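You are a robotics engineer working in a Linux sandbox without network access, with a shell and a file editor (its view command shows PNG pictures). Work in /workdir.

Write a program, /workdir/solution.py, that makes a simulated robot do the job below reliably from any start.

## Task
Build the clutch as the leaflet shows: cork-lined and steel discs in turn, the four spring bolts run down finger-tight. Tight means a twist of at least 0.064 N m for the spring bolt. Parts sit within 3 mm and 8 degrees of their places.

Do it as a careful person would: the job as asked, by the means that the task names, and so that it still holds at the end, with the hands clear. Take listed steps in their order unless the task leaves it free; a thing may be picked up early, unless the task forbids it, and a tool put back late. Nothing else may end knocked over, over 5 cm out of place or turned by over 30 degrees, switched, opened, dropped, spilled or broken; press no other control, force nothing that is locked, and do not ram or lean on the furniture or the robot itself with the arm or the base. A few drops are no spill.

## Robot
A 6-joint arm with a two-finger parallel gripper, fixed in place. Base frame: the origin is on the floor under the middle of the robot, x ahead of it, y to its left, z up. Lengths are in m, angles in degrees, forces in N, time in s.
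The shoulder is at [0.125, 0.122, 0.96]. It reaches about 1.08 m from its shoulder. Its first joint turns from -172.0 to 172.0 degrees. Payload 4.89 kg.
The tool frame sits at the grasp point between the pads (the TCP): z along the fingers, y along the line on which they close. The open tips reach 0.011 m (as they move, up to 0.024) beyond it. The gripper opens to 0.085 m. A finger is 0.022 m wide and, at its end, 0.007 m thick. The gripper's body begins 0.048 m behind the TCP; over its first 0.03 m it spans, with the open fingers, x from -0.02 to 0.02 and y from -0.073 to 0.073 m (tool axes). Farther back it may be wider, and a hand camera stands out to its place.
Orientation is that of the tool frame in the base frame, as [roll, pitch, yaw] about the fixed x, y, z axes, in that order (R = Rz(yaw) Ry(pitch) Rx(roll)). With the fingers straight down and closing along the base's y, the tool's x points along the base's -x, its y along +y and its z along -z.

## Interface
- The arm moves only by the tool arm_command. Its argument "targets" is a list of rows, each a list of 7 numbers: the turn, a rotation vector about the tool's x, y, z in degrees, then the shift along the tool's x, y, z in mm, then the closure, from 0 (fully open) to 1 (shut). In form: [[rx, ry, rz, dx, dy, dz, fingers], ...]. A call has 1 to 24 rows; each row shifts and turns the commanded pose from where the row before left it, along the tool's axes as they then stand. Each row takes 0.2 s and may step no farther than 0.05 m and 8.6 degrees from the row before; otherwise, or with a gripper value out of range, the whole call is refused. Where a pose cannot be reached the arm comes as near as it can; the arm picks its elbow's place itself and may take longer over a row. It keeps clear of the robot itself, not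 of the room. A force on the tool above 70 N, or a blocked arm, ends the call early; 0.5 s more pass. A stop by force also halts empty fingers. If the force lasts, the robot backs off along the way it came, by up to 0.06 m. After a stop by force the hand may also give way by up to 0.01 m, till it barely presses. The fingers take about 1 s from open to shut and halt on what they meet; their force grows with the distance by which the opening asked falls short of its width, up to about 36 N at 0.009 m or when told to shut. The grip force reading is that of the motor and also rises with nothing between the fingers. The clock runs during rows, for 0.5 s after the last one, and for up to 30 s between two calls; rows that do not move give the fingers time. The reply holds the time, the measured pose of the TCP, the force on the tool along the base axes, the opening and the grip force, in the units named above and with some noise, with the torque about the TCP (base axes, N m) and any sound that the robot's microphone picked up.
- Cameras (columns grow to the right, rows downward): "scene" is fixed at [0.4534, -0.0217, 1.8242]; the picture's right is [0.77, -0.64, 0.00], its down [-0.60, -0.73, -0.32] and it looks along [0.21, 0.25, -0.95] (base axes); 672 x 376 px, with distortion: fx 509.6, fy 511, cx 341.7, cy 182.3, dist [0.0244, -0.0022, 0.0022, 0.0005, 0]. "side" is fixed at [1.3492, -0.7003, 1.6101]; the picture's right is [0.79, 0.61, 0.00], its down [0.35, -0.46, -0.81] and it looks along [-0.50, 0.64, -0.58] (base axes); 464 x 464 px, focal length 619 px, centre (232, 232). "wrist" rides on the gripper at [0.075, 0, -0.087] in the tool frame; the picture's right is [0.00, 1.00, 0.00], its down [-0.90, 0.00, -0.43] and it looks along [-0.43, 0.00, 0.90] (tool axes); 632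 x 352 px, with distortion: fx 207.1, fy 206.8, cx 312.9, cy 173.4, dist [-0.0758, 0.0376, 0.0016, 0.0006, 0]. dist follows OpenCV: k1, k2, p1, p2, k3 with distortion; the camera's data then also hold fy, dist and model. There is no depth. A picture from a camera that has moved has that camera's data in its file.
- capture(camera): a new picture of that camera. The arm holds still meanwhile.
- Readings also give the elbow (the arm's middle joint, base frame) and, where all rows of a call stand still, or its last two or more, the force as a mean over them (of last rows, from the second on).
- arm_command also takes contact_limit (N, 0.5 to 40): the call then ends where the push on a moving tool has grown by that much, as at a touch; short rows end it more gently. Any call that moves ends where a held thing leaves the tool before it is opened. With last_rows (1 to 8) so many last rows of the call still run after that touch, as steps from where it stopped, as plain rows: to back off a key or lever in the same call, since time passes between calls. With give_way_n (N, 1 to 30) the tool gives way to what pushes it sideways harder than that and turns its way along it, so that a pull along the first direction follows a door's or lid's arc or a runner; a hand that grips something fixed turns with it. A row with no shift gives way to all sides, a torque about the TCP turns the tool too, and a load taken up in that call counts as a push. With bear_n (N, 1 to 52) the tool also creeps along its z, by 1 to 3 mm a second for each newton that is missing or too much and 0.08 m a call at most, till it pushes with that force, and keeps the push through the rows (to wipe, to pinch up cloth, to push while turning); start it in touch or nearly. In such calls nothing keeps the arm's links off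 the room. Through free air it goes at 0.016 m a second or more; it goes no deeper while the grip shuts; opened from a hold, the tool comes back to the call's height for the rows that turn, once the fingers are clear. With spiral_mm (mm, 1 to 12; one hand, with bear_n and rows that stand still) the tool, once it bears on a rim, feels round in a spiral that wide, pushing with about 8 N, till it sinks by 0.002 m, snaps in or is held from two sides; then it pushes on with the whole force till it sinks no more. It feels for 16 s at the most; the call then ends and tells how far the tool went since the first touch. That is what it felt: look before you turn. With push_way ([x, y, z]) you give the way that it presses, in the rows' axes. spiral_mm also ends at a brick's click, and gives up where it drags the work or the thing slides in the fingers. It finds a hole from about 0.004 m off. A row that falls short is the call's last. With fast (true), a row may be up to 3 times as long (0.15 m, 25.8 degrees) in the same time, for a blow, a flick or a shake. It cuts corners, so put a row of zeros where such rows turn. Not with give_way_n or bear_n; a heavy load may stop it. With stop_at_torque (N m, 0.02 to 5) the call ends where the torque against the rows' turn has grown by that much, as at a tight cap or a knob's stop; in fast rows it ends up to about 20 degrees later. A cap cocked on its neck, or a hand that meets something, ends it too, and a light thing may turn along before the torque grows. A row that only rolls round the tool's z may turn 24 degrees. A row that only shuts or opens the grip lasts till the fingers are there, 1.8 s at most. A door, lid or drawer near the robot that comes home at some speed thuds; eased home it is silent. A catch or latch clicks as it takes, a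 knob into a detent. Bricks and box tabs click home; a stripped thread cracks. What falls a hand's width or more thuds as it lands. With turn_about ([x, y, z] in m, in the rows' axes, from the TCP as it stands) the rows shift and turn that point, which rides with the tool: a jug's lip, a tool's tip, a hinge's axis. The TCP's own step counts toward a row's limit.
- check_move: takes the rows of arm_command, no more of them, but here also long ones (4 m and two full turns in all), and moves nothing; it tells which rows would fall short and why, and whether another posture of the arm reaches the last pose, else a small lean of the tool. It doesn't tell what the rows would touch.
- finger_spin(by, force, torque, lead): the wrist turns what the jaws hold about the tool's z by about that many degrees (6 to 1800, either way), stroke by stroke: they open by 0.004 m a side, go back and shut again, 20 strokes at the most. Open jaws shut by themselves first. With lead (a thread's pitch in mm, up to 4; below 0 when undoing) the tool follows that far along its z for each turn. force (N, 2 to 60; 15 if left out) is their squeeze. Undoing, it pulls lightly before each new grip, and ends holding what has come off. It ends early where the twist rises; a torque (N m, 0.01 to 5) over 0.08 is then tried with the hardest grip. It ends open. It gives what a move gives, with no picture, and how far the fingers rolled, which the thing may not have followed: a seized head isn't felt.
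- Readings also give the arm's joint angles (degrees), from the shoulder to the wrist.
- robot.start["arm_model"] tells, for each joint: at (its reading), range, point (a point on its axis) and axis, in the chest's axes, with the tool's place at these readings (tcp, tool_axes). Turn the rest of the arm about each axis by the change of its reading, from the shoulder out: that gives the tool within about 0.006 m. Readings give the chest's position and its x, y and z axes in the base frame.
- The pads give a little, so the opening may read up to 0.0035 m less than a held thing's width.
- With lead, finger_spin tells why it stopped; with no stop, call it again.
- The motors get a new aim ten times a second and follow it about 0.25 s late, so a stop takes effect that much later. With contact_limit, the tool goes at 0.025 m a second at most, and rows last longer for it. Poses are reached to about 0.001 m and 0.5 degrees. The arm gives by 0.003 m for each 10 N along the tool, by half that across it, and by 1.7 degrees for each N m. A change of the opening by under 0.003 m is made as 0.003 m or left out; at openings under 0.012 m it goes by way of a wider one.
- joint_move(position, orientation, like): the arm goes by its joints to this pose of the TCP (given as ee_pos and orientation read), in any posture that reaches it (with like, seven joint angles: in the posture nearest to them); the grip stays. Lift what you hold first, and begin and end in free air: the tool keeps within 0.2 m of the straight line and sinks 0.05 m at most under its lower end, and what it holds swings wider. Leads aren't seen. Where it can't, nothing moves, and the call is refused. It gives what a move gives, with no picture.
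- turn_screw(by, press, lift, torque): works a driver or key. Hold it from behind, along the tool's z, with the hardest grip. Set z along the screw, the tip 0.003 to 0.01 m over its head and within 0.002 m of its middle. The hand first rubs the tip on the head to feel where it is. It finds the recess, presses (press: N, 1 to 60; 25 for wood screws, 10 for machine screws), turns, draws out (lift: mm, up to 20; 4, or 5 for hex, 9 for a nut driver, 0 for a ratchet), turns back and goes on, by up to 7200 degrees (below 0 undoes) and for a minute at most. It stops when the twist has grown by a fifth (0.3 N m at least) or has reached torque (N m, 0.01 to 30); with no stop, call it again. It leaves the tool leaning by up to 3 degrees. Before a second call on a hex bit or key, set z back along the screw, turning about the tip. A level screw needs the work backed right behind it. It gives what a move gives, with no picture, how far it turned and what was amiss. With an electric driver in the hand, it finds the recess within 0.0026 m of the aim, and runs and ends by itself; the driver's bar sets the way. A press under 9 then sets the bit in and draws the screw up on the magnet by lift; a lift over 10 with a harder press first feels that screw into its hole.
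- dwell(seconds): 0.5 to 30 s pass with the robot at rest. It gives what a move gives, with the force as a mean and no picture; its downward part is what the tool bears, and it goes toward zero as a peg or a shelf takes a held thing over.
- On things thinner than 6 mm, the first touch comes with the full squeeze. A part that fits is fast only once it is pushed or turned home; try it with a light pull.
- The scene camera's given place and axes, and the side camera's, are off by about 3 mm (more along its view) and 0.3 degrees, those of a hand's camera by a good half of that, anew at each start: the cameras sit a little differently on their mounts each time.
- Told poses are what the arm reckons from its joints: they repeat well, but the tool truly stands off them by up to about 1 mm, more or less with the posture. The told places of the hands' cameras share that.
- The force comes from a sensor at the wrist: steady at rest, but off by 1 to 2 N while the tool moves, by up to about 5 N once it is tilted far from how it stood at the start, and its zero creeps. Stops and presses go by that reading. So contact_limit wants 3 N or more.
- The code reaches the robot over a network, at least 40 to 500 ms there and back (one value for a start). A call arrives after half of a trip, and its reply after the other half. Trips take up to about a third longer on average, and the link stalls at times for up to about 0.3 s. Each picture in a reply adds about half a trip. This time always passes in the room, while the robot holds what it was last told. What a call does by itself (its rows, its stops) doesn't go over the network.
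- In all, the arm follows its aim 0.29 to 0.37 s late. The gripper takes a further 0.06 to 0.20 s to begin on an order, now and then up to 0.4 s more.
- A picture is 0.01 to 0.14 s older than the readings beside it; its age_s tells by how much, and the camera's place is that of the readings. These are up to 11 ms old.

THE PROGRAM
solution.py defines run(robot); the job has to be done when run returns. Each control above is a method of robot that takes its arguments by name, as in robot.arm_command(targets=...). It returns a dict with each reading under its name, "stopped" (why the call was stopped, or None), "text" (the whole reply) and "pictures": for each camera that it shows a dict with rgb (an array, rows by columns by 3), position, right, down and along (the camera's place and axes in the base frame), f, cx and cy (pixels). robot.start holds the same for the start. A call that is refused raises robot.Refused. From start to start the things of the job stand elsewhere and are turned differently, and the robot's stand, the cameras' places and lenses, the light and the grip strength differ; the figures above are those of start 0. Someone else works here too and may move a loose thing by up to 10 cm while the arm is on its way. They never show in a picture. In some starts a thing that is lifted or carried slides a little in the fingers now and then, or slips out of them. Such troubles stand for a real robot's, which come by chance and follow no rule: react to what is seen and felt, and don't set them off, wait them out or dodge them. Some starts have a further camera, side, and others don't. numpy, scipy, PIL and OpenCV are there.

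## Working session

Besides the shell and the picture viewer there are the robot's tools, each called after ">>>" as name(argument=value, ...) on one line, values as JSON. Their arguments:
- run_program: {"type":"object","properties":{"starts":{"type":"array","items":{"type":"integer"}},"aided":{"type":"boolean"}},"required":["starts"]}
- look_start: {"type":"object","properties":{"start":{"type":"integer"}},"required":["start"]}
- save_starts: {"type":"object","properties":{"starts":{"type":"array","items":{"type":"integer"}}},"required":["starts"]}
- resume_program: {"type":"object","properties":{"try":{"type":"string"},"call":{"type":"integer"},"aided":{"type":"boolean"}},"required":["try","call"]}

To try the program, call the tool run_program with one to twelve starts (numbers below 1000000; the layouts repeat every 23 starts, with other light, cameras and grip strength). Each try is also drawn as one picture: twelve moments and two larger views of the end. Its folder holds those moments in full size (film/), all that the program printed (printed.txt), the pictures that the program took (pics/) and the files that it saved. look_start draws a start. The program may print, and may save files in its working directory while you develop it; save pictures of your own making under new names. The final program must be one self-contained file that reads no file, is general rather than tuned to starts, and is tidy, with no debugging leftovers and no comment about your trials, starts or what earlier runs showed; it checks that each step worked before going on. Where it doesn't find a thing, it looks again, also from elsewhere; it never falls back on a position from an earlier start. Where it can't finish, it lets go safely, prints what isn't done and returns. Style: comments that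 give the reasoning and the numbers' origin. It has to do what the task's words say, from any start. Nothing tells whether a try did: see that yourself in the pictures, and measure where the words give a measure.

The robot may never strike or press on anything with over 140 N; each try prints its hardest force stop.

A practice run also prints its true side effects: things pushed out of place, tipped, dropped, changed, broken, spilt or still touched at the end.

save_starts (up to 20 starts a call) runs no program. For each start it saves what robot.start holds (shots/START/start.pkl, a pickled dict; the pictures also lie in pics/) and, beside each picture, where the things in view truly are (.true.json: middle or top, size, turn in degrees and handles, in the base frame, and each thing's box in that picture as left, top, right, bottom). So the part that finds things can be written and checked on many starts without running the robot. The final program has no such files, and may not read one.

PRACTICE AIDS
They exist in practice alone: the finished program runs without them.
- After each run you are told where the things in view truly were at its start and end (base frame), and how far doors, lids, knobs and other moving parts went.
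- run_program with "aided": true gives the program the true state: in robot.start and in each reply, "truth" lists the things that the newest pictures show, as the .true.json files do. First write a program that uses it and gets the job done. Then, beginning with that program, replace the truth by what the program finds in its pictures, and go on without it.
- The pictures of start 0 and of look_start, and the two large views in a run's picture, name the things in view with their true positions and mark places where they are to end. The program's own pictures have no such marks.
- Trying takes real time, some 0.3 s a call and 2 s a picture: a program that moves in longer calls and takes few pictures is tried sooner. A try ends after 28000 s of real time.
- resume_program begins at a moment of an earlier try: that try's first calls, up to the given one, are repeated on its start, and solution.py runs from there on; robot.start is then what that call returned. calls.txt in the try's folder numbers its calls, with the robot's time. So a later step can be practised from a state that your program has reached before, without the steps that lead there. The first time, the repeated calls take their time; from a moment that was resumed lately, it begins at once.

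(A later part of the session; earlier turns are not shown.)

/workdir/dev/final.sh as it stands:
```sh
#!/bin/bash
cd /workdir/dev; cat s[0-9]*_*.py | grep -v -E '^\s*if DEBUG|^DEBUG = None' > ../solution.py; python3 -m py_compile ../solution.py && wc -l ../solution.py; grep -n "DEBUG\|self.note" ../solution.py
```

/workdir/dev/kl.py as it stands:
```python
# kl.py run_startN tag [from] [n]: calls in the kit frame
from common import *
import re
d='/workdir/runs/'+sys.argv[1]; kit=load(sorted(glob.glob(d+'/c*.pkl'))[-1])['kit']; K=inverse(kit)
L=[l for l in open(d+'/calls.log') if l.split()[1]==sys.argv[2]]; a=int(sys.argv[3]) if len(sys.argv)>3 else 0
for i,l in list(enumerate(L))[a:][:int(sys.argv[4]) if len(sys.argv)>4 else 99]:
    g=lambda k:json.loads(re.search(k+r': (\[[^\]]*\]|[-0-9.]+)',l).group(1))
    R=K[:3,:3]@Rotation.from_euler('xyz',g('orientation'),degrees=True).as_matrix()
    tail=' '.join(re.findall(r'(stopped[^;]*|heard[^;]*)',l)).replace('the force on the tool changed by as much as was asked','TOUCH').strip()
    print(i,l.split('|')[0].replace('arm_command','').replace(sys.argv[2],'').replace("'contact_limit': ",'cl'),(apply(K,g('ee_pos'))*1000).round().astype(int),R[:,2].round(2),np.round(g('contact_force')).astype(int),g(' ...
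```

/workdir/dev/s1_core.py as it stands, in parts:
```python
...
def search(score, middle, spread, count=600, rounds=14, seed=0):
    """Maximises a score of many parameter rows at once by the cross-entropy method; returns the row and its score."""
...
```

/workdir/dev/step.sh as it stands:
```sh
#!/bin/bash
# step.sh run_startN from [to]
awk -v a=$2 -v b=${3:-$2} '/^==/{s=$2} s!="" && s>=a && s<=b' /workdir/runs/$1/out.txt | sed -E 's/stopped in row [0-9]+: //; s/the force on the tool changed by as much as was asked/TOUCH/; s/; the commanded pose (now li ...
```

```bash
cd /workdir/dev; grep "^spring bolt" ../runs/038_start24/out.txt; ./step.sh 038_start24 16 17 150 | head -30; echo; ./step.sh 038_start25 16 16 130| head -14; echo;  ./step.sh 038_start29 16 16 130 | head -14; grep -n "above 70\|70 N" ../runs/038_start33/calls.log | cut -c1-100
```

```text
spring bolt [(0.44, 127, 3, 14, 180), (0.44, 126, 3, 14, 180), (0.41, 290, 219, 10, 108), (0.39, 273, -81, 7, 68), (0.38, 272, -83, 14, 180), (0.3, 316, -122, 10, 108), (0.11, 328, -1, 7, 68)]
spring bolt [(0.44, 123, 6, 10, 108), (0.43, 291, 219, 10, 108), (0.32, 316, -123, 10, 108), (0.04, 88, 70, 13, 0), (-0.14, -150, 117, 7, 68)]
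spring bolt [(0.48, 290, 218, 10, 108), (0.44, 122, 6, 10, 108), (0.31, 316, -123, 10, 108)]
spring bolt [(0.5, 122, 7, 10, 108), (0.43, 291, 220, 10, 108), (0.38, 321, -117, 14, 180), (0.34, 296, 215, 10, 108), (0.25, 316, -123, 10, 108)]
== 16 spring bolt 1 95 928 65
inspect spring bolt [0.5 0.5 0.49] [275.7 -79.4 10. ] -0.32
take spring bolt there 0.37 None width 18.0 0.0188 err [ 0.1 -0.1 -0.1 0.4 -3.5 6. ]
inspect spring bolt [0.44 0.41 0.47] [ 209.2 -118.4 7.4] 0.38
hole [0.95 0.81]
take spring bolt there 0.46 None width 12.0 0.012 err [-0.4 0.2 -0.5 2. 1.7 -4.5]
insert spring bolt True [-0. -0.2 15.4] [1.6 0. 1. ]
 spiral [ 1.2 1.8 -1. ] [ 1.2 -0.4 0.8]
take spring bolt there 0.52 None width 12.0 0.012 err [-0. 0.3 -0.3 3.5 -1.7 0. ]
insert spring bolt True [-0.2 -0.1 -0. ] [ 0.8 -0.4 0.1]
 spin 910.0 4.6 0.0188 None
 spin 910.0 1.6 0.0188 None
 spin 313.0 -0.5 0.0188 TIGHT
 spin 1.0 -0.0 0.0188 TIGHT
 head -0.5
sees spring bolt 0.56 1.0
== 17 spring bolt 2 107 1253 70
pressure plate []
release bearing []
spring []
spring bolt [(0.44, 123, 6, 10, 108), (0.43, 291, 219, 10, 108), (0.32, 316, -123, 10, 108), (0.04, 88, 70, 13, 0), (-0.14, -150, 117, 7, 68)]
push piece []
pressure plate []
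release bearing []
spring []
spring bolt [(0.48, 290, 218, 10, 108), (0.44, 122, 6, 10, 108), (0.31, 316, -123, 10, 108)]
push piece []
pressure plate []
release bearing []
spring []

== 16 spring bolt 1 100 929 70
inspect spring bolt [0.33 0.33 0.34] [ 140.3 -139.2 10. ] -0.32
take spring bolt there 0.45 None width 18.0 0.0188 err [ 0. -0.6 0.1 4.2 -3.5 1.9]
inspect spring bolt [0.39 0.38 0.48] [ 150.1 -117.4 7.4] 0.38
hole [0.95 0.82]
take spring bolt there 0.47 None width 12.0 0.0 err [ 0.1 0.3 -30.8 -5.6 -1.7 0.3]
inspect spring bolt [0.39 0.38 0.46] [ 150.3 -117.7 7.4] 0.38
hole [0.93 0.8 ]
take spring bolt there 0.45 None width 12.0 0.0 err [ -0.2 0.2 -31.4 4.7 0. 1.7]
inspect spring bolt [0.38 0.41 0.48] [ 150.2 -117.4 7.4] 0.38
hole [0.94 0.8 ]
take spring bolt there 0.45 None width 12.0 0.0 err [ 0.5 -0.2 -30.8 0.7 -5.2 -4.6]
inspect spring bolt [0.4 0.4 0.48] [ 150.3 -117.5 7.4] 0.38
hole [0.94 0.81]

== 16 spring bolt 1 142 1333 96
inspect spring bolt [0.38 0.38 0.5 ] [244.1 -99.6 10. ] -0.32
take spring bolt there 0.42 None width 18.0 0.0189 err [-0.2 -0.2 0.6 -1.8 0. -0.2]
inspect spring bolt [0.4 0.41 0.52] [ 241.3 -118.8 7.4] 0.38
hole [0.95 0.8 ]
take spring bolt there 0.55 None width 12.0 0.0 err [ 36.3 23.5 -61.2 224.2 -165.8 -382.3]
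inspect spring bolt [0.53 0.53 0.59] [ 241.2 -118.8 7.4] 0.38
hole [0.95 0.8 ]
take spring bolt there 0.54 None width 12.0 0.0 err [ 37.8 23.6 -64.1 200.3 -142. -354.2]
inspect spring bolt [0.52 0.52 0.59] [ 241.3 -118.8 7.4] 0.38
hole [0.97 0.84]
take spring bolt there 0.53 None width 12.0 0.0 err [ 38.3 23.2 -64.4 197.3 -140.1 -347.5]
inspect spring bolt [0.51 0.51 0.58] [ 241.7 -118.6 7.4] 0.38
hole [0.97 0.82]
267:713.9 s10 arm_command {} rows 2 | time: 713.9; ee_pos: [0.6478, 0.3078, 0.8425]; orientation: [-
268:715.1 s10 arm_command {} rows 2 | time: 715.1; ee_pos: [0.6475, 0.3076, 0.8425]; orientation: [-
269:716.3 s10 arm_command {} rows 2 | time: 716.3; ee_pos: [0.6475, 0.3076, 0.8424]; orientation: [-
270:717.5 s10 arm_command {} rows 2 | time: 717.5; ee_pos: [0.6476, 0.3077, 0.8424]; orientation: [-
271:718.6 s10 arm_command {} rows 2 | time: 718.6; ee_pos: [0.6477, 0.3078, 0.8423]; orientation: [-
272:720.6 s10 arm_command {} rows 6 | time: 720.6; ee_pos: [0.6466, 0.308, 0.8734]; orientation: [-1
273:722.6 s10 arm_command {} rows 1 | time: 722.6; ee_pos: [0.6467, 0.3079, 0.8735]; orientation: [-
274:727.6 s10 arm_command {} rows 21 | time: 727.6; ee_pos: [0.6642, 0.3075, 0.8887]; orientation: [
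275:731.4 s10 arm_command {} rows 14 | time: 731.4; ee_pos: [0.6477, 0.3243, 0.8893]; orientation: [
276:734.9 s11 arm_command {} rows 12 | time: 734.9; ee_pos: [0.8214, 0.2323, 0.8214]; orientation: [
277:738.1 s11 arm_command {} rows 11 | time: 738.1; ee_pos: [0.7838, 0.2114, 0.8376]; orientation: [
278:742.3 s11 arm_command {} rows 16 | time: 742.3; ee_pos: [0.7819, 0.2263, 0.8377]; orientation: [
279:745.7 s11 arm_command {} rows 1 | time: 745.7; ee_pos: [0.7819, 0.2263, 0.8377]; orientation: [1
280:747.7 s11 arm_command {} rows 6 | time: 747.7; ee_pos: [0.7754, 0.2168, 0.8175]; orientation: [1
281:750.0 s11 arm_command {'contact_limit': 4} rows 6 | time: 750.0; ee_pos: [0.7753, 0.2169, 0.7833
282:751.4 s11 arm_command {} rows 1 | time: 751.4; ee_pos: [0.7753, 0.2169, 0.7832]; orientation: [1
283:753.0 s11 arm_command {} rows 4 | time: 753.0; ee_pos: [0.7752, 0.2169, 0.8077]; orientation: [1
284:755.7 s11 arm_command {} rows 8 | time: 755.7; ee_pos: [0.6473, 0.3079, 0.8794]; orientation: [1
285:756.7 s11 arm_command {} rows 1 | time: 756.7; ee_pos: [0.6474, 0.308, 0.874]; orientation: [180
286:757.9 s11 arm_command {} rows 2 | time: 757.9; ee_pos: [0.6471, 0.3069, 0.8746]; orientation: [1
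287:759.1 s11 arm_command {} rows 2 | time: 759.1; ee_pos: [0.6474, 0.3081, 0.875]; orientation: [17
288:760.2 s11 arm_command {} rows 2 | time: 760.2; ee_pos: [0.6471, 0.3077, 0.8745]; orientation: [-
289:761.8 s11 arm_command {'contact_limit': 4} rows 13 | time: 761.8; ee_pos: [0.6474, 0.3078, 0.867
290:770.0 s11 arm_command {'bear_n': 10, 'push_way': [0.001745328365898309, 1.2240642527361345e-16, 
291:771.2 s11 arm_command {} rows 1 | time: 771.2; ee_pos: [0.6468, 0.3076, 0.8419]; orientation: [-
292:773.0 s11 arm_command {} rows 5 | time: 773.0; ee_pos: [0.6467, 0.3078, 0.8768]; orientation: [-
293:774.5 s11 arm_command {} rows 1 | time: 774.5; ee_pos: [0.6467, 0.3078, 0.8769]; orientation: [-
294:777.0 s11 arm_command {} rows 8 | time: 777.0; ee_pos: [0.6635, 0.3082, 0.8941]; orientation: [-
295:780.8 s11 arm_command {} rows 14 | time: 780.8; ee_pos: [0.6479, 0.3246, 0.8939]; orientation: [
296:784.5 s12 arm_command {} rows 13 | time: 784.5; ee_pos: [0.7611, 0.1508, 0.8246]; orientation: [
297:787.7 s12 arm_command {} rows 11 | time: 787.7; ee_pos: [0.7217, 0.1337, 0.8408]; orientation: [
298:791.9 s12 arm_command {} rows 16 | time: 791.9; ee_pos: [0.721, 0.1485, 0.84]; orientation: [-18
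299:794.6 s12 arm_command {} rows 1 | time: 794.6; ee_pos: [0.721, 0.1486, 0.84]; orientation: [179.
300:796.4 s12 arm_command {} rows 5 | time: 796.4; ee_pos: [0.7146, 0.1411, 0.8233]; orientation: [1
301:797.5 s12 arm_command {} rows 2 | time: 797.5; ee_pos: [0.7141, 0.1411, 0.8233]; orientation: [1
302:799.8 s12 arm_command {'contact_limit': 4} rows 6 | time: 799.8; ee_pos: [0.7144, 0.1411, 0.7884
303:801.2 s12 arm_command {} rows 1 | time: 801.2; ee_pos: [0.7144, 0.1412, 0.7883]; orientation: [1
304:802.8 s12 arm_command {} rows 4 | time: 802.8; ee_pos: [0.714, 0.141, 0.8124]; orientation: [180
305:806.1 s12 arm_command {} rows 12 | time: 806.1; ee_pos: [0.6756, 0.3079, 0.8849]; orientation: [
306:807.1 s12 arm_command {} rows 1 | time: 807.1; ee_pos: [0.6758, 0.308, 0.88]; orientation: [-180
307:808.3 s12 arm_command {} rows 2 | time: 808.3; ee_pos: [0.6759, 0.307, 0.8799]; orientation: [17
308:809.5 s12 arm_command {} rows 2 | time: 809.5; ee_pos: [0.6759, 0.308, 0.8805]; orientation: [17
309:810.7 s12 arm_command {} rows 2 | time: 810.7; ee_pos: [0.6756, 0.3076, 0.8803]; orientation: [-
310:813.8 s12 arm_command {'contact_limit': 4} rows 12 | time: 813.8; ee_pos: [0.6757, 0.3071, 0.851
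311:815.2 s12 arm_command {} rows 1 | time: 815.2; ee_pos: [0.6757, 0.3071, 0.8516]; orientation: [-
312:816.9 s12 arm_command {} rows 5 | time: 816.9; ee_pos: [0.6756, 0.307, 0.8866]; orientation: [-1
313:818.7 s12 arm_command {} rows 1 | time: 818.7; ee_pos: [0.6757, 0.307, 0.8868]; orientation: [-1
314:820.3 s12 arm_command {} rows 4 | time: 820.3; ee_pos: [0.6913, 0.3082, 0.902]; orientation: [17
315:824.1 s12 arm_command {} rows 14 | time: 824.1; ee_pos: [0.6754, 0.3248, 0.9016]; orientation: [
316:827.9 s13 arm_command {} rows 13 | time: 827.9; ee_pos: [0.5988, 0.1932, 0.825]; orientation: [-
317:831.5 s13 arm_command {} rows 13 | time: 831.5; ee_pos: [0.5615, 0.1704, 0.8405]; orientation: [
318:835.7 s13 arm_command {} rows 16 | time: 835.7; ee_pos: [0.5583, 0.1855, 0.8408]; orientation: [
319:838.2 s13 arm_command {} rows 1 | time: 838.2; ee_pos: [0.5588, 0.1853, 0.8406]; orientation: [1
320:840.0 s13 arm_command {} rows 5 | time: 840.0; ee_pos: [0.554, 0.176, 0.8233]; orientation: [180
321:842.2 s13 arm_command {'contact_limit': 4} rows 6 | time: 842.2; ee_pos: [0.5544, 0.1763, 0.7879
322:843.6 s13 arm_command {} rows 1 | time: 843.6; ee_pos: [0.5546, 0.1763, 0.7879]; orientation: [1
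323:845.2 s13 arm_command {} rows 4 | time: 845.2; ee_pos: [0.5542, 0.1764, 0.8135]; orientation: [1
324:848.0 s13 arm_command {} rows 9 | time: 848.0; ee_pos: [0.6469, 0.3364, 0.8845]; orientation: [1
325:848.9 s13 arm_command {} rows 1 | time: 848.9; ee_pos: [0.647, 0.3362, 0.8795]; orientation: [17
326:850.1 s13 arm_command {} rows 2 | time: 850.1; ee_pos: [0.647, 0.3364, 0.8801]; orientation: [17
327:853.2 s13 arm_command {'contact_limit': 4} rows 12 | time: 853.2; ee_pos: [0.6468, 0.3365, 0.851
328:854.6 s13 arm_command {} rows 1 | time: 854.6; ee_pos: [0.6468, 0.3365, 0.8516]; orientation: [1
329:856.4 s13 arm_command {} rows 5 | time: 856.4; ee_pos: [0.6472, 0.3363, 0.8864]; orientation: [1
330:858.2 s13 arm_command {} rows 1 | time: 858.2; ee_pos: [0.6472, 0.3363, 0.8864]; orientation: [1
331:862.1 s13 arm_command {} rows 15 | time: 862.1; ee_pos: [0.6639, 0.3357, 0.9021]; orientation: [
332:865.9 s13 arm_command {} rows 14 | time: 865.9; ee_pos: [0.6471, 0.3518, 0.902]; orientation: [1
333:871.5 s14 arm_command {} rows 22 | time: 871.5; ee_pos: [0.6417, 0.1466, 0.8253]; orientation: [
334:873.7 s14 arm_command {} rows 6 | time: 873.7; ee_pos: [0.6139, 0.1721, 0.8408]; orientation: [-
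335:878.3 s14 arm_command {} rows 18 | time: 878.3; ee_pos: [0.6115, 0.1869, 0.8407]; orientation: [
336:880.8 s14 arm_command {} rows 1 | time: 880.8; ee_pos: [0.6115, 0.1868, 0.8408]; orientation: [1
337:882.6 s14 arm_command {} rows 5 | time: 882.6; ee_pos: [0.6056, 0.1784, 0.823]; orientation: [-1
338:884.9 s14 arm_command {'contact_limit': 4} rows 6 | time: 884.9; ee_pos: [0.6054, 0.1781, 0.7879
339:886.3 s14 arm_command {} rows 1 | time: 886.3; ee_pos: [0.6055, 0.1781, 0.7878]; orientation: [1
340:887.9 s14 arm_command {} rows 4 | time: 887.9; ee_pos: [0.6057, 0.1783, 0.8129]; orientation: [1
341:891.3 s14 arm_command {} rows 12 | time: 891.3; ee_pos: [0.6185, 0.308, 0.8844]; orientation: [1
342:892.2 s14 arm_command {} rows 1 | time: 892.2; ee_pos: [0.6182, 0.3079, 0.8791]; orientation: [1
343:895.3 s14 arm_command {'contact_limit': 4} rows 12 | time: 895.3; ee_pos: [0.6188, 0.3079, 0.851
344:896.7 s14 arm_command {} rows 1 | time: 896.7; ee_pos: [0.6188, 0.308, 0.8511]; orientation: [-1
345:898.5 s14 arm_command {} rows 5 | time: 898.5; ee_pos: [0.6182, 0.3081, 0.8859]; orientation: [-
346:900.2 s14 arm_command {} rows 1 | time: 900.2; ee_pos: [0.6182, 0.3081, 0.886]; orientation: [-1
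347:901.9 s14 arm_command {} rows 4 | time: 901.9; ee_pos: [0.6348, 0.3076, 0.9024]; orientation: [-
348:905.6 s14 arm_command {} rows 14 | time: 905.6; ee_pos: [0.6196, 0.3244, 0.9018]; orientation: [
349:909.2 s15 arm_command {} rows 12 | time: 909.2; ee_pos: [0.4883, 0.287, 0.8255]; orientation: [1
350:915.0 s15 arm_command {} rows 24 | time: 915.0; ee_pos: [0.5338, 0.2595, 0.8389]; orientation: [
351:916.4 s15 arm_command {} rows 3 | time: 916.4; ee_pos: [0.5365, 0.2574, 0.8403]; orientation: [-
352:920.6 s15 arm_command {} rows 16 | time: 920.6; ee_pos: [0.5321, 0.2714, 0.8407]; orientation: [
353:923.1 s15 arm_command {} rows 1 | time: 923.1; ee_pos: [0.532, 0.2714, 0.8406]; orientation: [-1
354:924.9 s15 arm_command {} rows 5 | time: 924.9; ee_pos: [0.5276, 0.2625, 0.8236]; orientation: [-
355:926.1 s15 arm_command {} rows 2 | time: 926.1; ee_pos: [0.5286, 0.262, 0.8234]; orientation: [17
356:928.4 s15 arm_command {'contact_limit': 4} rows 6 | time: 928.4; ee_pos: [0.5282, 0.2621, 0.7883
357:929.8 s15 arm_command {} rows 1 | time: 929.8; ee_pos: [0.5281, 0.2622, 0.7884]; orientation: [1
358:931.3 s15 arm_command {} rows 4 | time: 931.3; ee_pos: [0.5276, 0.262, 0.813]; orientation: [179
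359:933.7 s15 arm_command {} rows 7 | time: 933.7; ee_pos: [0.6468, 0.28, 0.8849]; orientation: [179
360:934.6 s15 arm_command {} rows 1 | time: 934.6; ee_pos: [0.6468, 0.28, 0.88]; orientation: [179.9
361:937.8 s15 arm_command {'contact_limit': 4} rows 12 | time: 937.8; ee_pos: [0.6467, 0.2796, 0.851
362:939.0 s15 arm_command {} rows 1 | time: 939.0; ee_pos: [0.6466, 0.2796, 0.8516]; orientation: [1
363:940.8 s15 arm_command {} rows 5 | time: 940.8; ee_pos: [0.6466, 0.2798, 0.887]; orientation: [17
364:942.6 s15 arm_command {} rows 1 | time: 942.6; ee_pos: [0.6466, 0.2798, 0.887]; orientation: [17
365:946.5 s15 arm_command {} rows 15 | time: 946.5; ee_pos: [0.664, 0.2795, 0.9023]; orientation: [-
366:950.3 s15 arm_command {} rows 14 | time: 950.3; ee_pos: [0.6467, 0.2964, 0.9017]; orientation: [
367:954.1 s16 arm_command {} rows 14 | time: 954.1; ee_pos: [0.7634, 0.0744, 0.8227]; orientation: [
368:957.4 s16 arm_command {} rows 11 | time: 957.4; ee_pos: [0.7223, 0.0622, 0.8382]; orientation: [
369:961.6 s16 arm_command {} rows 16 | time: 961.6; ee_pos: [0.7226, 0.0765, 0.8378]; orientation: [
370:964.9 s16 arm_command {} rows 1 | time: 964.9; ee_pos: [0.7226, 0.0765, 0.8378]; orientation: [-
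371:968.5 s16 arm_command {} rows 14 | time: 968.5; ee_pos: [0.6962, 0.0796, 0.8119]; orientation: [
372:970.8 s16 arm_command {'contact_limit': 4} rows 6 | time: 970.8; ee_pos: [0.707, 0.0745, 0.7791]
373:972.2 s16 arm_command {} rows 1 | time: 972.2; ee_pos: [0.707, 0.0745, 0.7791]; orientation: [-1
374:973.8 s16 arm_command {} rows 4 | time: 973.8; ee_pos: [0.7068, 0.0746, 0.8041]; orientation: [-
375:976.9 s16 arm_command {} rows 11 | time: 976.9; ee_pos: [0.7133, 0.0746, 0.7998]; orientation: [
376:978.9 s16 arm_command {'contact_limit': 4} rows 6 | time: 978.9; ee_pos: [0.7138, 0.0745, 0.7801
377:980.2 s16 arm_command {} rows 1 | time: 980.2; ee_pos: [0.7138, 0.0745, 0.7801]; orientation: [1
378:982.0 s16 arm_command {} rows 5 | time: 982.0; ee_pos: [0.7261, 0.0762, 0.8124]; orientation: [1
379:983.4 s16 arm_command {} rows 3 | time: 983.4; ee_pos: [0.7567, 0.0793, 0.8209]; orientation: [1
380:986.6 s16 arm_command {} rows 11 | time: 986.6; ee_pos: [0.7159, 0.0667, 0.8354]; orientation: [
381:990.8 s16 arm_command {} rows 16 | time: 990.8; ee_pos: [0.717, 0.0814, 0.8358]; orientation: [-
382:995.0 s16 arm_command {} rows 9 | time: 995.0; ee_pos: [0.92, 0.0457, 0.8225]; orientation: [180
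383:996.4 s16 arm_command {} rows 1 | time: 996.4; ee_pos: [0.9201, 0.0456, 0.8224]; orientation: [1
< truncated lines 182-305 >
...1449.4 s17 arm_command {} rows 4 | time: 1449.4; ee_pos: [0.87, 0.0425, 0.826]; orientation: [-1
508:1453.3 s17 arm_command {} rows 14 | time: 1453.3; ee_pos: [0.6188, 0.3072, 0.8919]; orientation:
509:1454.3 s17 arm_command {} rows 1 | time: 1454.3; ee_pos: [0.6187, 0.3072, 0.8868]; orientation: 
510:1455.5 s17 arm_command {} rows 2 | time: 1455.5; ee_pos: [0.6192, 0.308, 0.8873]; orientation: [
511:1457.4 s17 arm_command {'contact_limit': 4} rows 6 | time: 1457.4; ee_pos: [0.6188, 0.3075, 0.87
512:1522.0 s17 finger_spin {'by': 1800, 'torque': 0.11, 'lead': 1.0} rows 0 | time: 1522.0; ee_pos: 
513:1523.0 s17 arm_command {} rows 1 | time: 1523.0; ee_pos: [0.6197, 0.3082, 0.8733]; orientation: 
514:1527.6 s17 arm_command {} rows 19 | time: 1527.6; ee_pos: [0.6196, 0.3085, 0.8735]; orientation:
515:1528.6 s17 arm_command {'contact_limit': 5} rows 1 | time: 1528.6; ee_pos: [0.6195, 0.3084, 0.87
516:1593.3 s17 finger_spin {'by': 1800, 'torque': 0.11, 'lead': 1.0} rows 0 | time: 1593.3; ee_pos: 
517:1594.3 s17 arm_command {} rows 1 | time: 1594.3; ee_pos: [0.6189, 0.3076, 0.8675]; orientation: 
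518:1598.9 s17 arm_command {} rows 19 | time: 1598.9; ee_pos: [0.6188, 0.3079, 0.8675]; orientation:
519:1599.9 s17 arm_command {'contact_limit': 5} rows 1 | time: 1599.9; ee_pos: [0.6188, 0.3078, 0.86
520:1615.3 s17 finger_spin {'by': 1800, 'torque': 0.11, 'lead': 1.0} rows 0 | time: 1615.3; ee_pos: 
521:1616.3 s17 arm_command {} rows 1 | time: 1616.3; ee_pos: [0.6192, 0.3077, 0.8681]; orientation: 
522:1620.7 s17 arm_command {} rows 18 | time: 1620.7; ee_pos: [0.6191, 0.3078, 0.8681]; orientation:
523:1621.7 s17 arm_command {'contact_limit': 5} rows 1 | time: 1621.7; ee_pos: [0.6191, 0.3078, 0.86
524:1633.9 s17 finger_spin {'by': 1800, 'torque': 0.11, 'lead': 1.0} rows 0 | time: 1633.9; ee_pos: 
525:1635.3 s17 arm_command {} rows 3 | time: 1635.3; ee_pos: [0.6192, 0.3075, 0.8842]; orientation: 
526:1636.3 s17 arm_command {} rows 1 | time: 1636.3; ee_pos: [0.6192, 0.3075, 0.8914]; orientation: 
527:1637.6 s17 arm_command {} rows 1 | time: 1637.6; ee_pos: [0.6192, 0.3075, 0.8914]; orientation: 
528:1641.0 s17 arm_command {'contact_limit': 4} rows 15 | time: 1641.0; ee_pos: [0.6192, 0.3075, 0.8
529:1642.4 s17 arm_command {} rows 3 | time: 1642.4; ee_pos: [0.6191, 0.3086, 0.8914]; orientation: 
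530:1644.8 s17 arm_command {} rows 1 | time: 1644.8; ee_pos: [0.6189, 0.3086, 0.8914]; orientation: 
531:1646.4 s17 arm_command {} rows 4 | time: 1646.4; ee_pos: [0.6357, 0.3083, 0.9143]; orientation: 
532:1650.2 s17 arm_command {} rows 14 | time: 1650.2; ee_pos: [0.6196, 0.3242, 0.9141]; orientation:
533:1654.2 s18 arm_command {} rows 14 | time: 1654.2; ee_pos: [0.6688, 0.1483, 0.8222]; orientation:
534:1657.4 s18 arm_command {} rows 11 | time: 1657.4; ee_pos: [0.6304, 0.1297, 0.838]; orientation: 
535:1661.6 s18 arm_command {} rows 16 | time: 1661.6; ee_pos: [0.629, 0.1453, 0.838]; orientation: [
536:1664.8 s18 arm_command {} rows 1 | time: 1664.8; ee_pos: [0.6289, 0.1453, 0.8379]; orientation: 
537:1667.0 s18 arm_command {} rows 7 | time: 1667.0; ee_pos: [0.602, 0.1292, 0.8117]; orientation: [
538:1669.3 s18 arm_command {'contact_limit': 4} rows 6 | time: 1669.3; ee_pos: [0.613, 0.1326, 0.779
539:1670.7 s18 arm_command {} rows 1 | time: 1670.7; ee_pos: [0.613, 0.1326, 0.779]; orientation: [-
540:1672.2 s18 arm_command {} rows 4 | time: 1672.2; ee_pos: [0.6125, 0.1328, 0.8042]; orientation: 
541:1674.9 s18 arm_command {} rows 9 | time: 1674.9; ee_pos: [0.6504, 0.1397, 0.8001]; orientation: 
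542:1676.9 s18 arm_command {'contact_limit': 4} rows 6 | time: 1676.9; ee_pos: [0.6498, 0.1397, 0.78
543:1678.3 s18 arm_command {} rows 1 | time: 1678.3; ee_pos: [0.6498, 0.1397, 0.78]; orientation: [1
544:1680.0 s18 arm_command {} rows 5 | time: 1680.0; ee_pos: [0.6623, 0.1422, 0.8128]; orientation: 
545:1681.5 s18 arm_command {} rows 3 | time: 1681.5; ee_pos: [0.6921, 0.1488, 0.8199]; orientation: 
546:1684.7 s18 arm_command {} rows 11 | time: 1684.7; ee_pos: [0.6533, 0.1308, 0.8353]; orientation:
547:1688.9 s18 arm_command {} rows 16 | time: 1688.9; ee_pos: [0.6527, 0.1463, 0.8348]; orientation:
548:1693.2 s18 arm_command {} rows 11 | time: 1693.2; ee_pos: [0.9202, 0.0454, 0.8226]; orientation:
549:1694.5 s18 arm_command {} rows 1 | time: 1694.5; ee_pos: [0.9202, 0.0454, 0.8226]; orientation: 
550:1700.3 s18 arm_command {} rows 24 | time: 1700.3; ee_pos: [0.704, 0.0938, 0.8729]; orientation: 
551:1702.7 s18 arm_command {} rows 8 | time: 1702.7; ee_pos: [0.5917, 0.123, 0.7932]; orientation: [
552:1705.0 s18 arm_command {'contact_limit': 4} rows 6 | time: 1705.0; ee_pos: [0.6205, 0.1315, 0.77
553:1706.4 s18 arm_command {} rows 1 | time: 1706.4; ee_pos: [0.6205, 0.1315, 0.7741]; orientation: 
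554:1708.0 s18 arm_command {} rows 4 | time: 1708.0; ee_pos: [0.6204, 0.1313, 0.7996]; orientation: 
555:1713.6 s18 arm_command {} rows 23 | time: 1713.6; ee_pos: [0.8664, 0.0462, 0.8312]; orientation:
556:1714.6 s18 arm_command {} rows 1 | time: 1714.6; ee_pos: [0.8664, 0.0461, 0.8262]; orientation: 
557:1717.6 s18 arm_command {'contact_limit': 4} rows 11 | time: 1717.6; ee_pos: [0.8665, 0.0461, 0.8
558:1719.2 s18 arm_command {} rows 1 | time: 1719.2; ee_pos: [0.8665, 0.046, 0.8014]; orientation: [
559:1720.9 s18 arm_command {} rows 5 | time: 1720.9; ee_pos: [0.8617, 0.0509, 0.8359]; orientation: 
560:1722.1 s18 arm_command {} rows 1 | time: 1722.1; ee_pos: [0.8617, 0.0507, 0.8359]; orientation: 
561:1723.5 s18 arm_command {} rows 3 | time: 1723.5; ee_pos: [0.8699, 0.0427, 0.836]; orientation: [
562:1725.8 s18 arm_command {'contact_limit': 4} rows 6 | time: 1725.8; ee_pos: [0.8699, 0.0428, 0.80
563:1727.4 s18 arm_command {} rows 1 | time: 1727.4; ee_pos: [0.8699, 0.0428, 0.801]; orientation: [
564:1729.0 s18 arm_command {} rows 4 | time: 1729.0; ee_pos: [0.8699, 0.043, 0.826]; orientation: [-
565:1733.2 s18 arm_command {} rows 15 | time: 1733.2; ee_pos: [0.647, 0.3365, 0.8918]; orientation: 
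566:1734.2 s18 arm_command {} rows 1 | time: 1734.2; ee_pos: [0.6474, 0.3364, 0.8867]; orientation: 
567:1735.4 s18 arm_command {} rows 2 | time: 1735.4; ee_pos: [0.6472, 0.3367, 0.8874]; orientation: 
568:1736.6 s18 arm_command {} rows 2 | time: 1736.6; ee_pos: [0.6476, 0.3362, 0.887]; orientation: [
569:1737.8 s18 arm_command {} rows 2 | time: 1737.8; ee_pos: [0.6474, 0.3364, 0.8871]; orientation: 
570:1738.9 s18 arm_command {} rows 2 | time: 1738.9; ee_pos: [0.6468, 0.3366, 0.8877]; orientation: 
571:1740.1 s18 arm_command {} rows 2 | time: 1740.1; ee_pos: [0.6474, 0.3363, 0.8872]; orientation: 
572:1741.3 s18 arm_command {} rows 2 | time: 1741.3; ee_pos: [0.6472, 0.3363, 0.8871]; orientation: 
573:1742.4 s18 arm_command {} rows 2 | time: 1742.4; ee_pos: [0.647, 0.3363, 0.8871]; orientation: [
574:1744.2 s18 arm_command {'contact_limit': 4} rows 6 | time: 1744.2; ee_pos: [0.6472, 0.3357, 0.87
575:1808.5 s18 finger_spin {'by': 1800, 'torque': 0.11, 'lead': 1.0} rows 0 | time: 1808.5; ee_pos: 
576:1809.5 s18 arm_command {} rows 1 | time: 1809.5; ee_pos: [0.6471, 0.3357, 0.8734]; orientation: 
577:1813.9 s18 arm_command {} rows 18 | time: 1813.9; ee_pos: [0.6469, 0.3359, 0.8732]; orientation:
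578:1814.9 s18 arm_command {'contact_limit': 5} rows 1 | time: 1814.9; ee_pos: [0.6469, 0.3358, 0.87
579:1879.2 s18 finger_spin {'by': 1800, 'torque': 0.11, 'lead': 1.0} rows 0 | time: 1879.2; ee_pos: 
580:1880.2 s18 arm_command {} rows 1 | time: 1880.2; ee_pos: [0.6472, 0.3358, 0.8674]; orientation: 
581:1884.6 s18 arm_command {} rows 18 | time: 1884.6; ee_pos: [0.6468, 0.3358, 0.8672]; orientation:
582:1885.6 s18 arm_command {'contact_limit': 5} rows 1 | time: 1885.6; ee_pos: [0.6473, 0.3357, 0.86
583:1910.8 s18 finger_spin {'by': 1800, 'torque': 0.11, 'lead': 1.0} rows 0 | time: 1910.8; ee_pos: 
584:1911.8 s18 arm_command {} rows 1 | time: 1911.8; ee_pos: [0.6474, 0.3354, 0.8683]; orientation: 
585:1914.3 s18 arm_command {} rows 9 | time: 1914.3; ee_pos: [0.6472, 0.3355, 0.8681]; orientation: 
586:1915.3 s18 arm_command {'contact_limit': 5} rows 1 | time: 1915.3; ee_pos: [0.6473, 0.3362, 0.86
587:1927.5 s18 finger_spin {'by': 1800, 'torque': 0.11, 'lead': 1.0} rows 0 | time: 1927.5; ee_pos: 
588:1928.9 s18 arm_command {} rows 3 | time: 1928.9; ee_pos: [0.6468, 0.3358, 0.8844]; orientation: 
589:1929.9 s18 arm_command {} rows 1 | time: 1929.9; ee_pos: [0.6467, 0.3357, 0.8912]; orientation: 
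590:1931.4 s18 arm_command {} rows 1 | time: 1931.4; ee_pos: [0.6467, 0.3357, 0.8913]; orientation: 
591:1934.8 s18 arm_command {'contact_limit': 4} rows 14 | time: 1934.8; ee_pos: [0.6469, 0.3358, 0.8
592:1936.4 s18 arm_command {} rows 3 | time: 1936.4; ee_pos: [0.6474, 0.3356, 0.8916]; orientation: 
593:1938.3 s18 arm_command {} rows 1 | time: 1938.3; ee_pos: [0.6474, 0.3357, 0.8917]; orientation: 
594:1940.2 s18 arm_command {} rows 5 | time: 1940.2; ee_pos: [0.6632, 0.3357, 0.9142]; orientation: 
595:1944.0 s18 arm_command {} rows 14 | time: 1944.0; ee_pos: [0.6476, 0.352, 0.9142]; orientation: 
596:1948.2 s19 arm_command {} rows 15 | time: 1948.2; ee_pos: [0.6797, 0.0802, 0.822]; orientation: 
597:1951.3 s19 arm_command {} rows 11 | time: 1951.3; ee_pos: [0.6392, 0.0667, 0.8375]; orientation:
598:1955.5 s19 arm_command {} rows 16 | time: 1955.5; ee_pos: [0.6399, 0.0815, 0.8381]; orientation:
599:1958.8 s19 arm_command {} rows 1 | time: 1958.8; ee_pos: [0.6399, 0.0815, 0.838]; orientation: [
600:1962.3 s19 arm_command {} rows 13 | time: 1962.3; ee_pos: [0.6113, 0.0803, 0.8118]; orientation:
601:1964.7 s19 arm_command {'contact_limit': 4} rows 6 | time: 1964.7; ee_pos: [0.623, 0.0772, 0.779
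602:1966.0 s19 arm_command {} rows 1 | time: 1966.0; ee_pos: [0.623, 0.0772, 0.779]; orientation: [-
603:1967.6 s19 arm_command {} rows 4 | time: 1967.6; ee_pos: [0.622, 0.0773, 0.8037]; orientation: [
604:1970.5 s19 arm_command {} rows 10 | time: 1970.5; ee_pos: [0.6715, 0.1182, 0.7995]; orientation:
605:1972.5 s19 arm_command {'contact_limit': 4} rows 6 | time: 1972.5; ee_pos: [0.6714, 0.118, 0.779
606:1973.8 s19 arm_command {} rows 1 | time: 1973.8; ee_pos: [0.6714, 0.118, 0.7794]; orientation: [
607:1975.6 s19 arm_command {} rows 5 | time: 1975.6; ee_pos: [0.6835, 0.1205, 0.8123]; orientation: 
608:1977.0 s19 arm_command {} rows 3 | time: 1977.0; ee_pos: [0.714, 0.1261, 0.8204]; orientation: [
609:1980.2 s19 arm_command {} rows 11 | time: 1980.2; ee_pos: [0.6738, 0.1095, 0.8355]; orientation:
610:1984.5 s19 arm_command {} rows 16 | time: 1984.5; ee_pos: [0.6737, 0.1247, 0.8351]; orientation:
611:1988.7 s19 arm_command {} rows 10 | time: 1988.7; ee_pos: [0.9195, 0.0455, 0.8223]; orientation:
612:1990.2 s19 arm_command {} rows 1 | time: 1990.2; ee_pos: [0.9195, 0.0455, 0.8222]; orientation: 
613:1994.3 s19 arm_command {} rows 16 | time: 1994.3; ee_pos: [0.6173, 0.1155, 0.8015]; orientation:
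614:1995.5 s19 arm_command {} rows 2 | time: 1995.5; ee_pos: [0.617, 0.1142, 0.8008]; orientation: [
615:1997.8 s19 arm_command {'contact_limit': 4} rows 6 | time: 1997.8; ee_pos: [0.6425, 0.1175, 0.77
616:1999.2 s19 arm_command {} rows 1 | time: 1999.2; ee_pos: [0.6434, 0.1171, 0.7773]; orientation: 
617:2000.8 s19 arm_command {} rows 4 | time: 2000.8; ee_pos: [0.6428, 0.1172, 0.8023]; orientation: 
618:2006.6 s19 arm_command {} rows 24 | time: 2006.6; ee_pos: [0.8587, 0.0404, 0.8381]; orientation:
619:2007.9 s19 arm_command {} rows 3 | time: 2007.9; ee_pos: [0.862, 0.0377, 0.8305]; orientation: [
620:2008.9 s19 arm_command {} rows 1 | time: 2008.9; ee_pos: [0.8622, 0.0379, 0.8255]; orientation: 
621:2011.9 s19 arm_command {'contact_limit': 4} rows 11 | time: 2011.9; ee_pos: [0.8624, 0.0378, 0.8
622:2013.2 s19 arm_command {} rows 1 | time: 2013.2; ee_pos: [0.8624, 0.0379, 0.8003]; orientation: 
623:2015.0 s19 arm_command {} rows 5 | time: 2015.0; ee_pos: [0.8518, 0.0317, 0.8332]; orientation: 
624:2016.2 s19 arm_command {} rows 1 | time: 2016.2; ee_pos: [0.8519, 0.0317, 0.8331]; orientation: 
625:2018.2 s19 arm_command {} rows 6 | time: 2018.2; ee_pos: [0.8696, 0.0427, 0.8365]; orientation: 
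626:2020.5 s19 arm_command {'contact_limit': 4} rows 6 | time: 2020.5; ee_pos: [0.8694, 0.0429, 0.80
627:2021.9 s19 arm_command {} rows 1 | time: 2021.9; ee_pos: [0.8694, 0.0428, 0.8023]; orientation: 
628:2023.4 s19 arm_command {} rows 4 | time: 2023.4; ee_pos: [0.8695, 0.0428, 0.8267]; orientation: 
629:2027.1 s19 arm_command {} rows 12 | time: 2027.1; ee_pos: [0.6466, 0.2797, 0.8935]; orientation:
630:2028.1 s19 arm_command {} rows 1 | time: 2028.1; ee_pos: [0.647, 0.2795, 0.8884]; orientation: [
631:2029.2 s19 arm_command {} rows 2 | time: 2029.2; ee_pos: [0.6472, 0.2795, 0.8887]; orientation: 
632:2031.2 s19 arm_command {'contact_limit': 4} rows 6 | time: 2031.2; ee_pos: [0.6473, 0.2797, 0.87
633:2092.8 s19 finger_spin {'by': 1800, 'torque': 0.11, 'lead': 1.0} rows 0 | time: 2092.8; ee_pos: 
634:2093.8 s19 arm_command {} rows 1 | time: 2093.8; ee_pos: [0.647, 0.2797, 0.8744]; orientation: [
635:2094.8 s19 arm_command {} rows 1 | time: 2094.8; ee_pos: [0.6471, 0.2796, 0.8744]; orientation: 
636:2096.0 s19 arm_command {'contact_limit': 5} rows 2 | time: 2096.0; ee_pos: [0.6472, 0.2798, 0.87
637:2157.6 s19 finger_spin {'by': 1800, 'torque': 0.11, 'lead': 1.0} rows 0 | time: 2157.6; ee_pos: 
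638:2158.5 s19 arm_command {} rows 1 | time: 2158.5; ee_pos: [0.647, 0.2797, 0.8702]; orientation: [
639:2159.5 s19 arm_command {} rows 1 | time: 2159.5; ee_pos: [0.6472, 0.2796, 0.8703]; orientation: 
640:2160.5 s19 arm_command {'contact_limit': 5} rows 1 | time: 2160.5; ee_pos: [0.6461, 0.2797, 0.86
641:2197.0 s19 finger_spin {'by': 1800, 'torque': 0.11, 'lead': 1.0} rows 0 | time: 2197.0; ee_pos: 
642:2198.0 s19 arm_command {} rows 1 | time: 2198.0; ee_pos: [0.6473, 0.2792, 0.8676]; orientation: 
643:2200.6 s19 arm_command {} rows 9 | time: 2200.6; ee_pos: [0.6465, 0.2805, 0.8676]; orientation: 
644:2201.5 s19 arm_command {'contact_limit': 5} rows 1 | time: 2201.5; ee_pos: [0.647, 0.2792, 0.868
645:2221.8 s19 finger_spin {'by': 1800, 'torque': 0.11, 'lead': 1.0} rows 0 | time: 2221.8; ee_pos: 
646:2223.2 s19 arm_command {} rows 3 | time: 2223.2; ee_pos: [0.6472, 0.2794, 0.8848]; orientation: 
647:2228.6 s19 arm_command {} rows 23 | time: 2228.6; ee_pos: [0.6472, 0.2791, 0.8916]; orientation:
648:2230.0 s19 arm_command {} rows 1 | time: 2230.0; ee_pos: [0.6472, 0.2791, 0.8916]; orientation: 
649:2233.4 s19 arm_command {'contact_limit': 4} rows 15 | time: 2233.4; ee_pos: [0.6476, 0.2793, 0.8
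650:2234.8 s19 arm_command {} rows 3 | time: 2234.8; ee_pos: [0.6466, 0.2801, 0.8915]; orientation: 
651:2237.0 s19 arm_command {} rows 1 | time: 2237.0; ee_pos: [0.6465, 0.28, 0.8915]; orientation: [-
652:2242.1 s19 arm_command {} rows 21 | time: 2242.1; ee_pos: [0.6638, 0.2797, 0.9144]; orientation:
653:2245.8 s19 arm_command {} rows 14 | time: 2245.8; ee_pos: [0.6474, 0.2962, 0.9147]; orientation:
654:2248.5 s19 arm_command {} rows 8 | time: 2248.5; ee_pos: [0.6447, 0.3053, 0.9154]; orientation: 
```

```bash
cd /workdir/dev; cat > stops.sh <<'E'
#!/bin/bash
# kinds of stops other than touches
for d in /workdir/runs/$1*; do grep -n "stopped" $d/calls.log | grep -v "changed by as much as\|twist at the wrist" | sed -E 's/\{.*joint angles: (\[[^]]*\]).*chest axes: [^;]*;/\1/' | cut -c1-230 | sed "s/^/$(basename $d) /" | head -${2:-4}; done
E
chmod +x stops.sh; ./stops.sh 038 3; python3 kl.py 038_start25 s16 16 5;  python3 kl.py 038_start29 s16 16 5
```

```text
038_start24 224:661.1 s10 arm_command [9.3, 36.9, 0.0, 86.6, 124.5, 91.1, -35.7] stopped in row 2: it sank and bears again, or is held from two sides; the commanded pose is now the measured one
038_start24 370:1013.8 s16 arm_command [-14.9, 56.6, 0.0, 63.1, 134.6, 75.5, 136.6] stopped in row 2: it sank and bears again, or is held from two sides; the commanded pose is now the measured one
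038_start25 225:604.7 s9 arm_command [-51.3, 30.3, 0.0, 99.1, 130.0, 89.6, -81.3] stopped in row 2: it sank and bears again, or is held from two sides; the commanded pose is now the measured one
038_start25 244:656.3 s10 arm_command [-51.1, 29.8, 0.0, 99.0, 129.7, 90.0, -95.7] stopped in row 2: it sank and bears again, or is held from two sides; the commanded pose is now the measured one
038_start25 263:679.7 s10 arm_command [-51.2, 29.4, 0.0, 97.6, 127.1, 89.7, -95.9] stopped in row 4: the held thing left the tool; the commanded pose is now the measured one
038_start26 223:691.7 s10 arm_command [11.8, 34.9, 0.0, 90.6, 126.0, 89.2, -33.6] stopped in row 2: it sank and bears again, or is held from two sides; the commanded pose is now the measured one
038_start27 238:678.5 s10 arm_command [6.7, 32.3, 0.0, 94.6, 127.1, 91.3, -38.7] stopped in row 2: it sank and bears again, or is held from two sides; the commanded pose is now the measured one
038_start27 377:1016.0 s16 arm_command [-18.6, 52.4, 0.0, 71.1, 137.0, 73.9, 133.3] stopped in row 2: it sank and bears again, or is held from two sides; the commanded pose is now the measured one
038_start28 297:830.1 s9 arm_command [17.8, 38.9, 0.0, 84.5, 124.1, 89.5, -42.4] stopped in row 2: it sank and bears again, or is held from two sides; the commanded pose is now the measured one
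038_start28 314:882.2 s10 arm_command [17.6, 38.5, 0.0, 83.7, 122.3, 89.2, -27.7] stopped in row 2: it sank and bears again, or is held from two sides; the commanded pose is now the measured one
038_start28 348:949.1 s11 arm_command [17.9, 38.5, 0.0, 83.7, 122.5, 89.8, -27.5] stopped in row 2: it sank and bears again, or is held from two sides; the commanded pose is now the measured one
038_start29 101:313.0 s3 arm_command [-23.2, 22.7, 0.0, 97.0, 119.9, 90.2, -157.8] stopped in row 4: the held thing left the tool; the commanded pose is now the measured one
038_start29 340:1003.4 s10 arm_command [-41.9, 21.9, 0.0, 111.4, 132.7, 89.3, -86.7] stopped in row 2: it sank and bears again, or is held from two sides; the commanded pose is now the measured one
038_start30 137:386.1 s4 arm_command [30.7, 21.8, 0.0, 97.8, 119.4, 90.0, -14.2] stopped in row 4: the held thing left the tool; the commanded pose is now the measured one
038_start30 253:681.2 s10 arm_command [5.2, 39.6, 0.0, 82.0, 122.2, 89.4, -39.7] stopped in row 2: it sank and bears again, or is held from two sides; the commanded pose is now the measured one
038_start31 271:776.5 s10 arm_command [17.9, 25.6, 0.0, 104.1, 129.7, 90.0, -27.2] stopped in row 4: the held thing left the tool; the commanded pose is now the measured one
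038_start32 236:661.8 s10 arm_command [16.4, 33.2, 0.0, 93.2, 126.7, 90.9, -29.0] stopped in row 2: it sank and bears again, or is held from two sides; the commanded pose is now the measured one
038_start32 515:1649.0 s18 arm_command [-4.6, 51.2, 0.0, 70.0, 129.6, 96.1, 39.9] stopped in row 2: it sank and bears again, or is held from two sides; the commanded pose is now the measured one
038_start33 89:270.4 s2 arm_command [47.7, 23.9, 0.0, 93.7, 117.6, 90.1, 2.7] stopped in row 5: the held thing left the tool; the commanded pose is now the measured one
038_start33 251:692.4 s10 arm_command [16.0, 33.6, 0.0, 92.1, 125.1, 89.9, -118.9] stopped in row 2: it sank and bears again, or is held from two sides; the commanded pose is now the measured one
038_start33 267:713.9 s10 arm_command [16.0, 33.3, 0.0, 92.8, 126.1, 90.1, -119.0] stops so far: 1, the hardest at 70 N; stopped in row 2: the force on the tool passed its limit at 70 N (the readings are from after the stop); the commanded po
038_start34 231:747.3 s10 arm_command [9.4, 29.7, 0.0, 99.6, 130.1, 89.2, -36.2] stopped in row 2: it sank and bears again, or is held from two sides; the commanded pose is now the measured one
038_start35 228:603.2 s10 arm_command [3.4, 27.7, 0.0, 101.8, 128.6, 90.3, 48.4] stopped in row 2: it sank and bears again, or is held from two sides; the commanded pose is now the measured one
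16 973.8   {} rows 16  [ 145 -111   85] [-0.19  0.32 -0.93] [-2  0  0] 0.0276 
17 978.7   {} rows 13  [366  17  72] [-0.07 -0.17 -0.98] [0 0 0] 0.0276 
18 980.0   {} rows 1  [366  17  72] [-0.07 -0.17 -0.98] [0 0 0] 0.0196 
19 985.7   {} rows 24  [ 194 -128  143] [ 0.05  0.71 -0.7 ] [-1  0  0] 0.0196 
20 987.8   {} rows 7  [ 146 -171   47] [ 0.05  0.79 -0.61] [-1  1  1] 0.0196 
16 1382.5   {} rows 1  [362  19  73] [-0.06 -0.17 -0.98] [0 1 0] 0.0203 
17 1386.7   {} rows 22  [ 299 -147   89] [-0.61  0.4  -0.68] [ 0  0 -1] 0.0203 
18 1387.8   {} rows 4  [ 299 -147   88] [-0.61  0.4  -0.68] [ 0  0 -1] 0.0203 
19 1388.8   {} rows 4  [ 299 -147   88] [-0.61  0.4  -0.68] [0 0 0] 0.0203 
20 1389.9   {} rows 4  [ 299 -147   88] [-0.61  0.4  -0.68] [ 0  0 -1] 0.0203 
```

```bash
cd /workdir/dev; cat > jj.py <<'E'
# jj.py run tag from n : joint angles
import sys,re
L=[l for l in open(f'/workdir/runs/{sys.argv[1]}/calls.log') if l.split()[1]==sys.argv[2]]
for i,l in list(enumerate(L))[int(sys.argv[3]):][:int(sys.argv[4])]:
    print(i,l.split('|')[0].split('}')[-1],re.search(r'joint angles: ([^;]*)',l).group(1),re.search(r'contact_force: ([^;]*)',l).group(1),re.sub(r'.*chest axes: [^;]*;?','',l).strip()[:200])
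E
python3 jj.py 038_start25 s16 19 5; python3 jj.py 038_start29 s16 16 3; ./step.sh 038_start33 10 10; python3 kl.py 038_start33 s10 13 14; grep -h "^pressed" ../runs/038*/out.txt | tr '\n' ';'; grep -h -A1 "^insert release" ../runs/038*/out.txt | cut -c1-70 | head -12
```

```text
19  rows 24  [-86.1, 15.7, 0.0, 144.6, 199.3, 64.9, 134.3] [-1.1, 0.2, 0.5] 
20  rows 7  [-87.1, 49.9, 0.0, 153.0, 248.6, 60.9, 155.0] [-0.8, 1.1, 0.8] 
21  rows 2  [-86.9, 49.5, 0.0, 153.2, 247.8, 61.4, 154.7] [-0.9, 1.2, 0.9] 
22  rows 2  [-86.9, 49.5, 0.0, 153.2, 247.9, 61.5, 154.8] [-1.2, 1.0, 0.5] 
23  rows 2  [-87.2, 49.1, 0.0, 153.1, 246.9, 60.7, 154.5] [-0.9, 1.0, 0.5] 
16  rows 1  [-76.8, 29.9, 0.0, 99.7, 119.2, 92.2, -12.2] [-0.4, 1.3, -0.3] 
17  rows 22  [-108.8, 9.6, 0.0, 137.1, 118.7, 50.9, 36.3] [-0.3, -0.4, -1.0] 
18  rows 4  [-108.8, 9.6, 0.0, 137.1, 118.7, 50.9, 36.2] [-0.3, -0.3, -0.9] 
== 10 the release bearing 70 645 61
inspect release bearing [0.67 0.52 0.55] [ 380.3 -155.3 4.5] 1.0
take release bearing there 0.56 None width 24.0 0.0242 err [-0.6 -0.1 0.1 -3.5 1.7 -1.7]
insert release bearing True [0.6 0.1 2.3] [-0.1 0. 0.1]
 spiral [ 1.4 0.1 -0. ] [-1.2 0.8 0.6]
pressed 0.9 16
sees release bearing 0.47 1.0
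13 677.4   {} rows 2  [  0   1 105] [ 0.  0. -1.] [0 1 0] 0.0242 
14 678.5   {} rows 2  [ -1   0 105] [ 0.   -0.01 -1.  ] [ 0  0 -1] 0.0242 
15 680.4   {cl4} rows 6  [ 0  1 94] [ 0.   -0.01 -1.  ] [0 0 0] 0.0242 stopped in row 6: TOUCH
16 692.4   {'bear_n': 10, 'push_way': [2.168404344971009e-19, -0.00523596383141982, 0.9999862922474269], 'spiral_mm': 3} rows 2  [ 1  1 92] [-0.01 -0.01 -1.  ] [-1  1  1] 0.0242 stopped in row 2: it sank and bears again, or is held from two sides
17 693.8   {} rows 1  [ 0  1 92] [-0.01 -0.01 -1.  ] [0 1 0] 0.0328 
18 695.6   {} rows 5  [  1   2 126] [-0.01 -0.01 -1.  ] [-1  0  0] 0.0328 
19 697.0   {} rows 1  [  1   2 126] [-0.01 -0.01 -1.  ] [-1  0  0] 0.014 
20 698.2   {} rows 2  [  1   0 110] [ 0.   -0.01 -1.  ] [0 0 0] 0.014 
21 699.4   {} rows 2  [  0   0 110] [-0.  0. -1.] [0 0 1] 0.014 
22 701.3   {cl4} rows 8  [  0   0 100] [ 0.  0. -1.] [0 1 1] 0.014 stopped in row 7: TOUCH
23 702.5   {} rows 2  [ 0  1 99] [ 0.  0. -1.] [-1  0  7] 0.014 
24 703.7   {} rows 2  [ 0  1 99] [ 0.  0. -1.] [-2  0 11] 0.014 
25 704.8   {} rows 2  [ 0  0 99] [-0.  0. -1.] [-3 -1 15] 0.014 
26 706.0   {} rows 2  [ 0  0 99] [ 0.  0. -1.] [-3 -1 19] 0.0144 
pressed 0.2 37;pressed 1.2 38;pressed 1.1 36;pressed 0.8 38;pressed 0.5 36;pressed 0.3 40;pressed 0.5 36;pressed 0.7 39;pressed 1.0 36;pressed 0.9 16;pressed 0.3 37;pressed 0.6 40;insert release bearing True [-0.1 -0.1  2.6] [ 0.6 -0.3  0.4]
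 spiral [-0.7  0.8  0.2] [ 1.3 -2.   0. ]
--
insert release bearing True [ 0.2 -0.2  2.3] [-0.1  0.1  1.6]
 spiral [-0.9  1.   0.6] [ 0.3 -0.7  1.5]
--
insert release bearing True [-0.2 -0.1  2.1] [ 1.2 -0.4 -0.3]
 spiral [ 0.5 -1.3 -2.2] [ 0.3  1.8 -0.1]
--
insert release bearing True [-0.   0.   2.3] [0.1 0.7 1. ]
 spiral [-0.8  1.   0.4] [0.7 0.  1.3]
--
```

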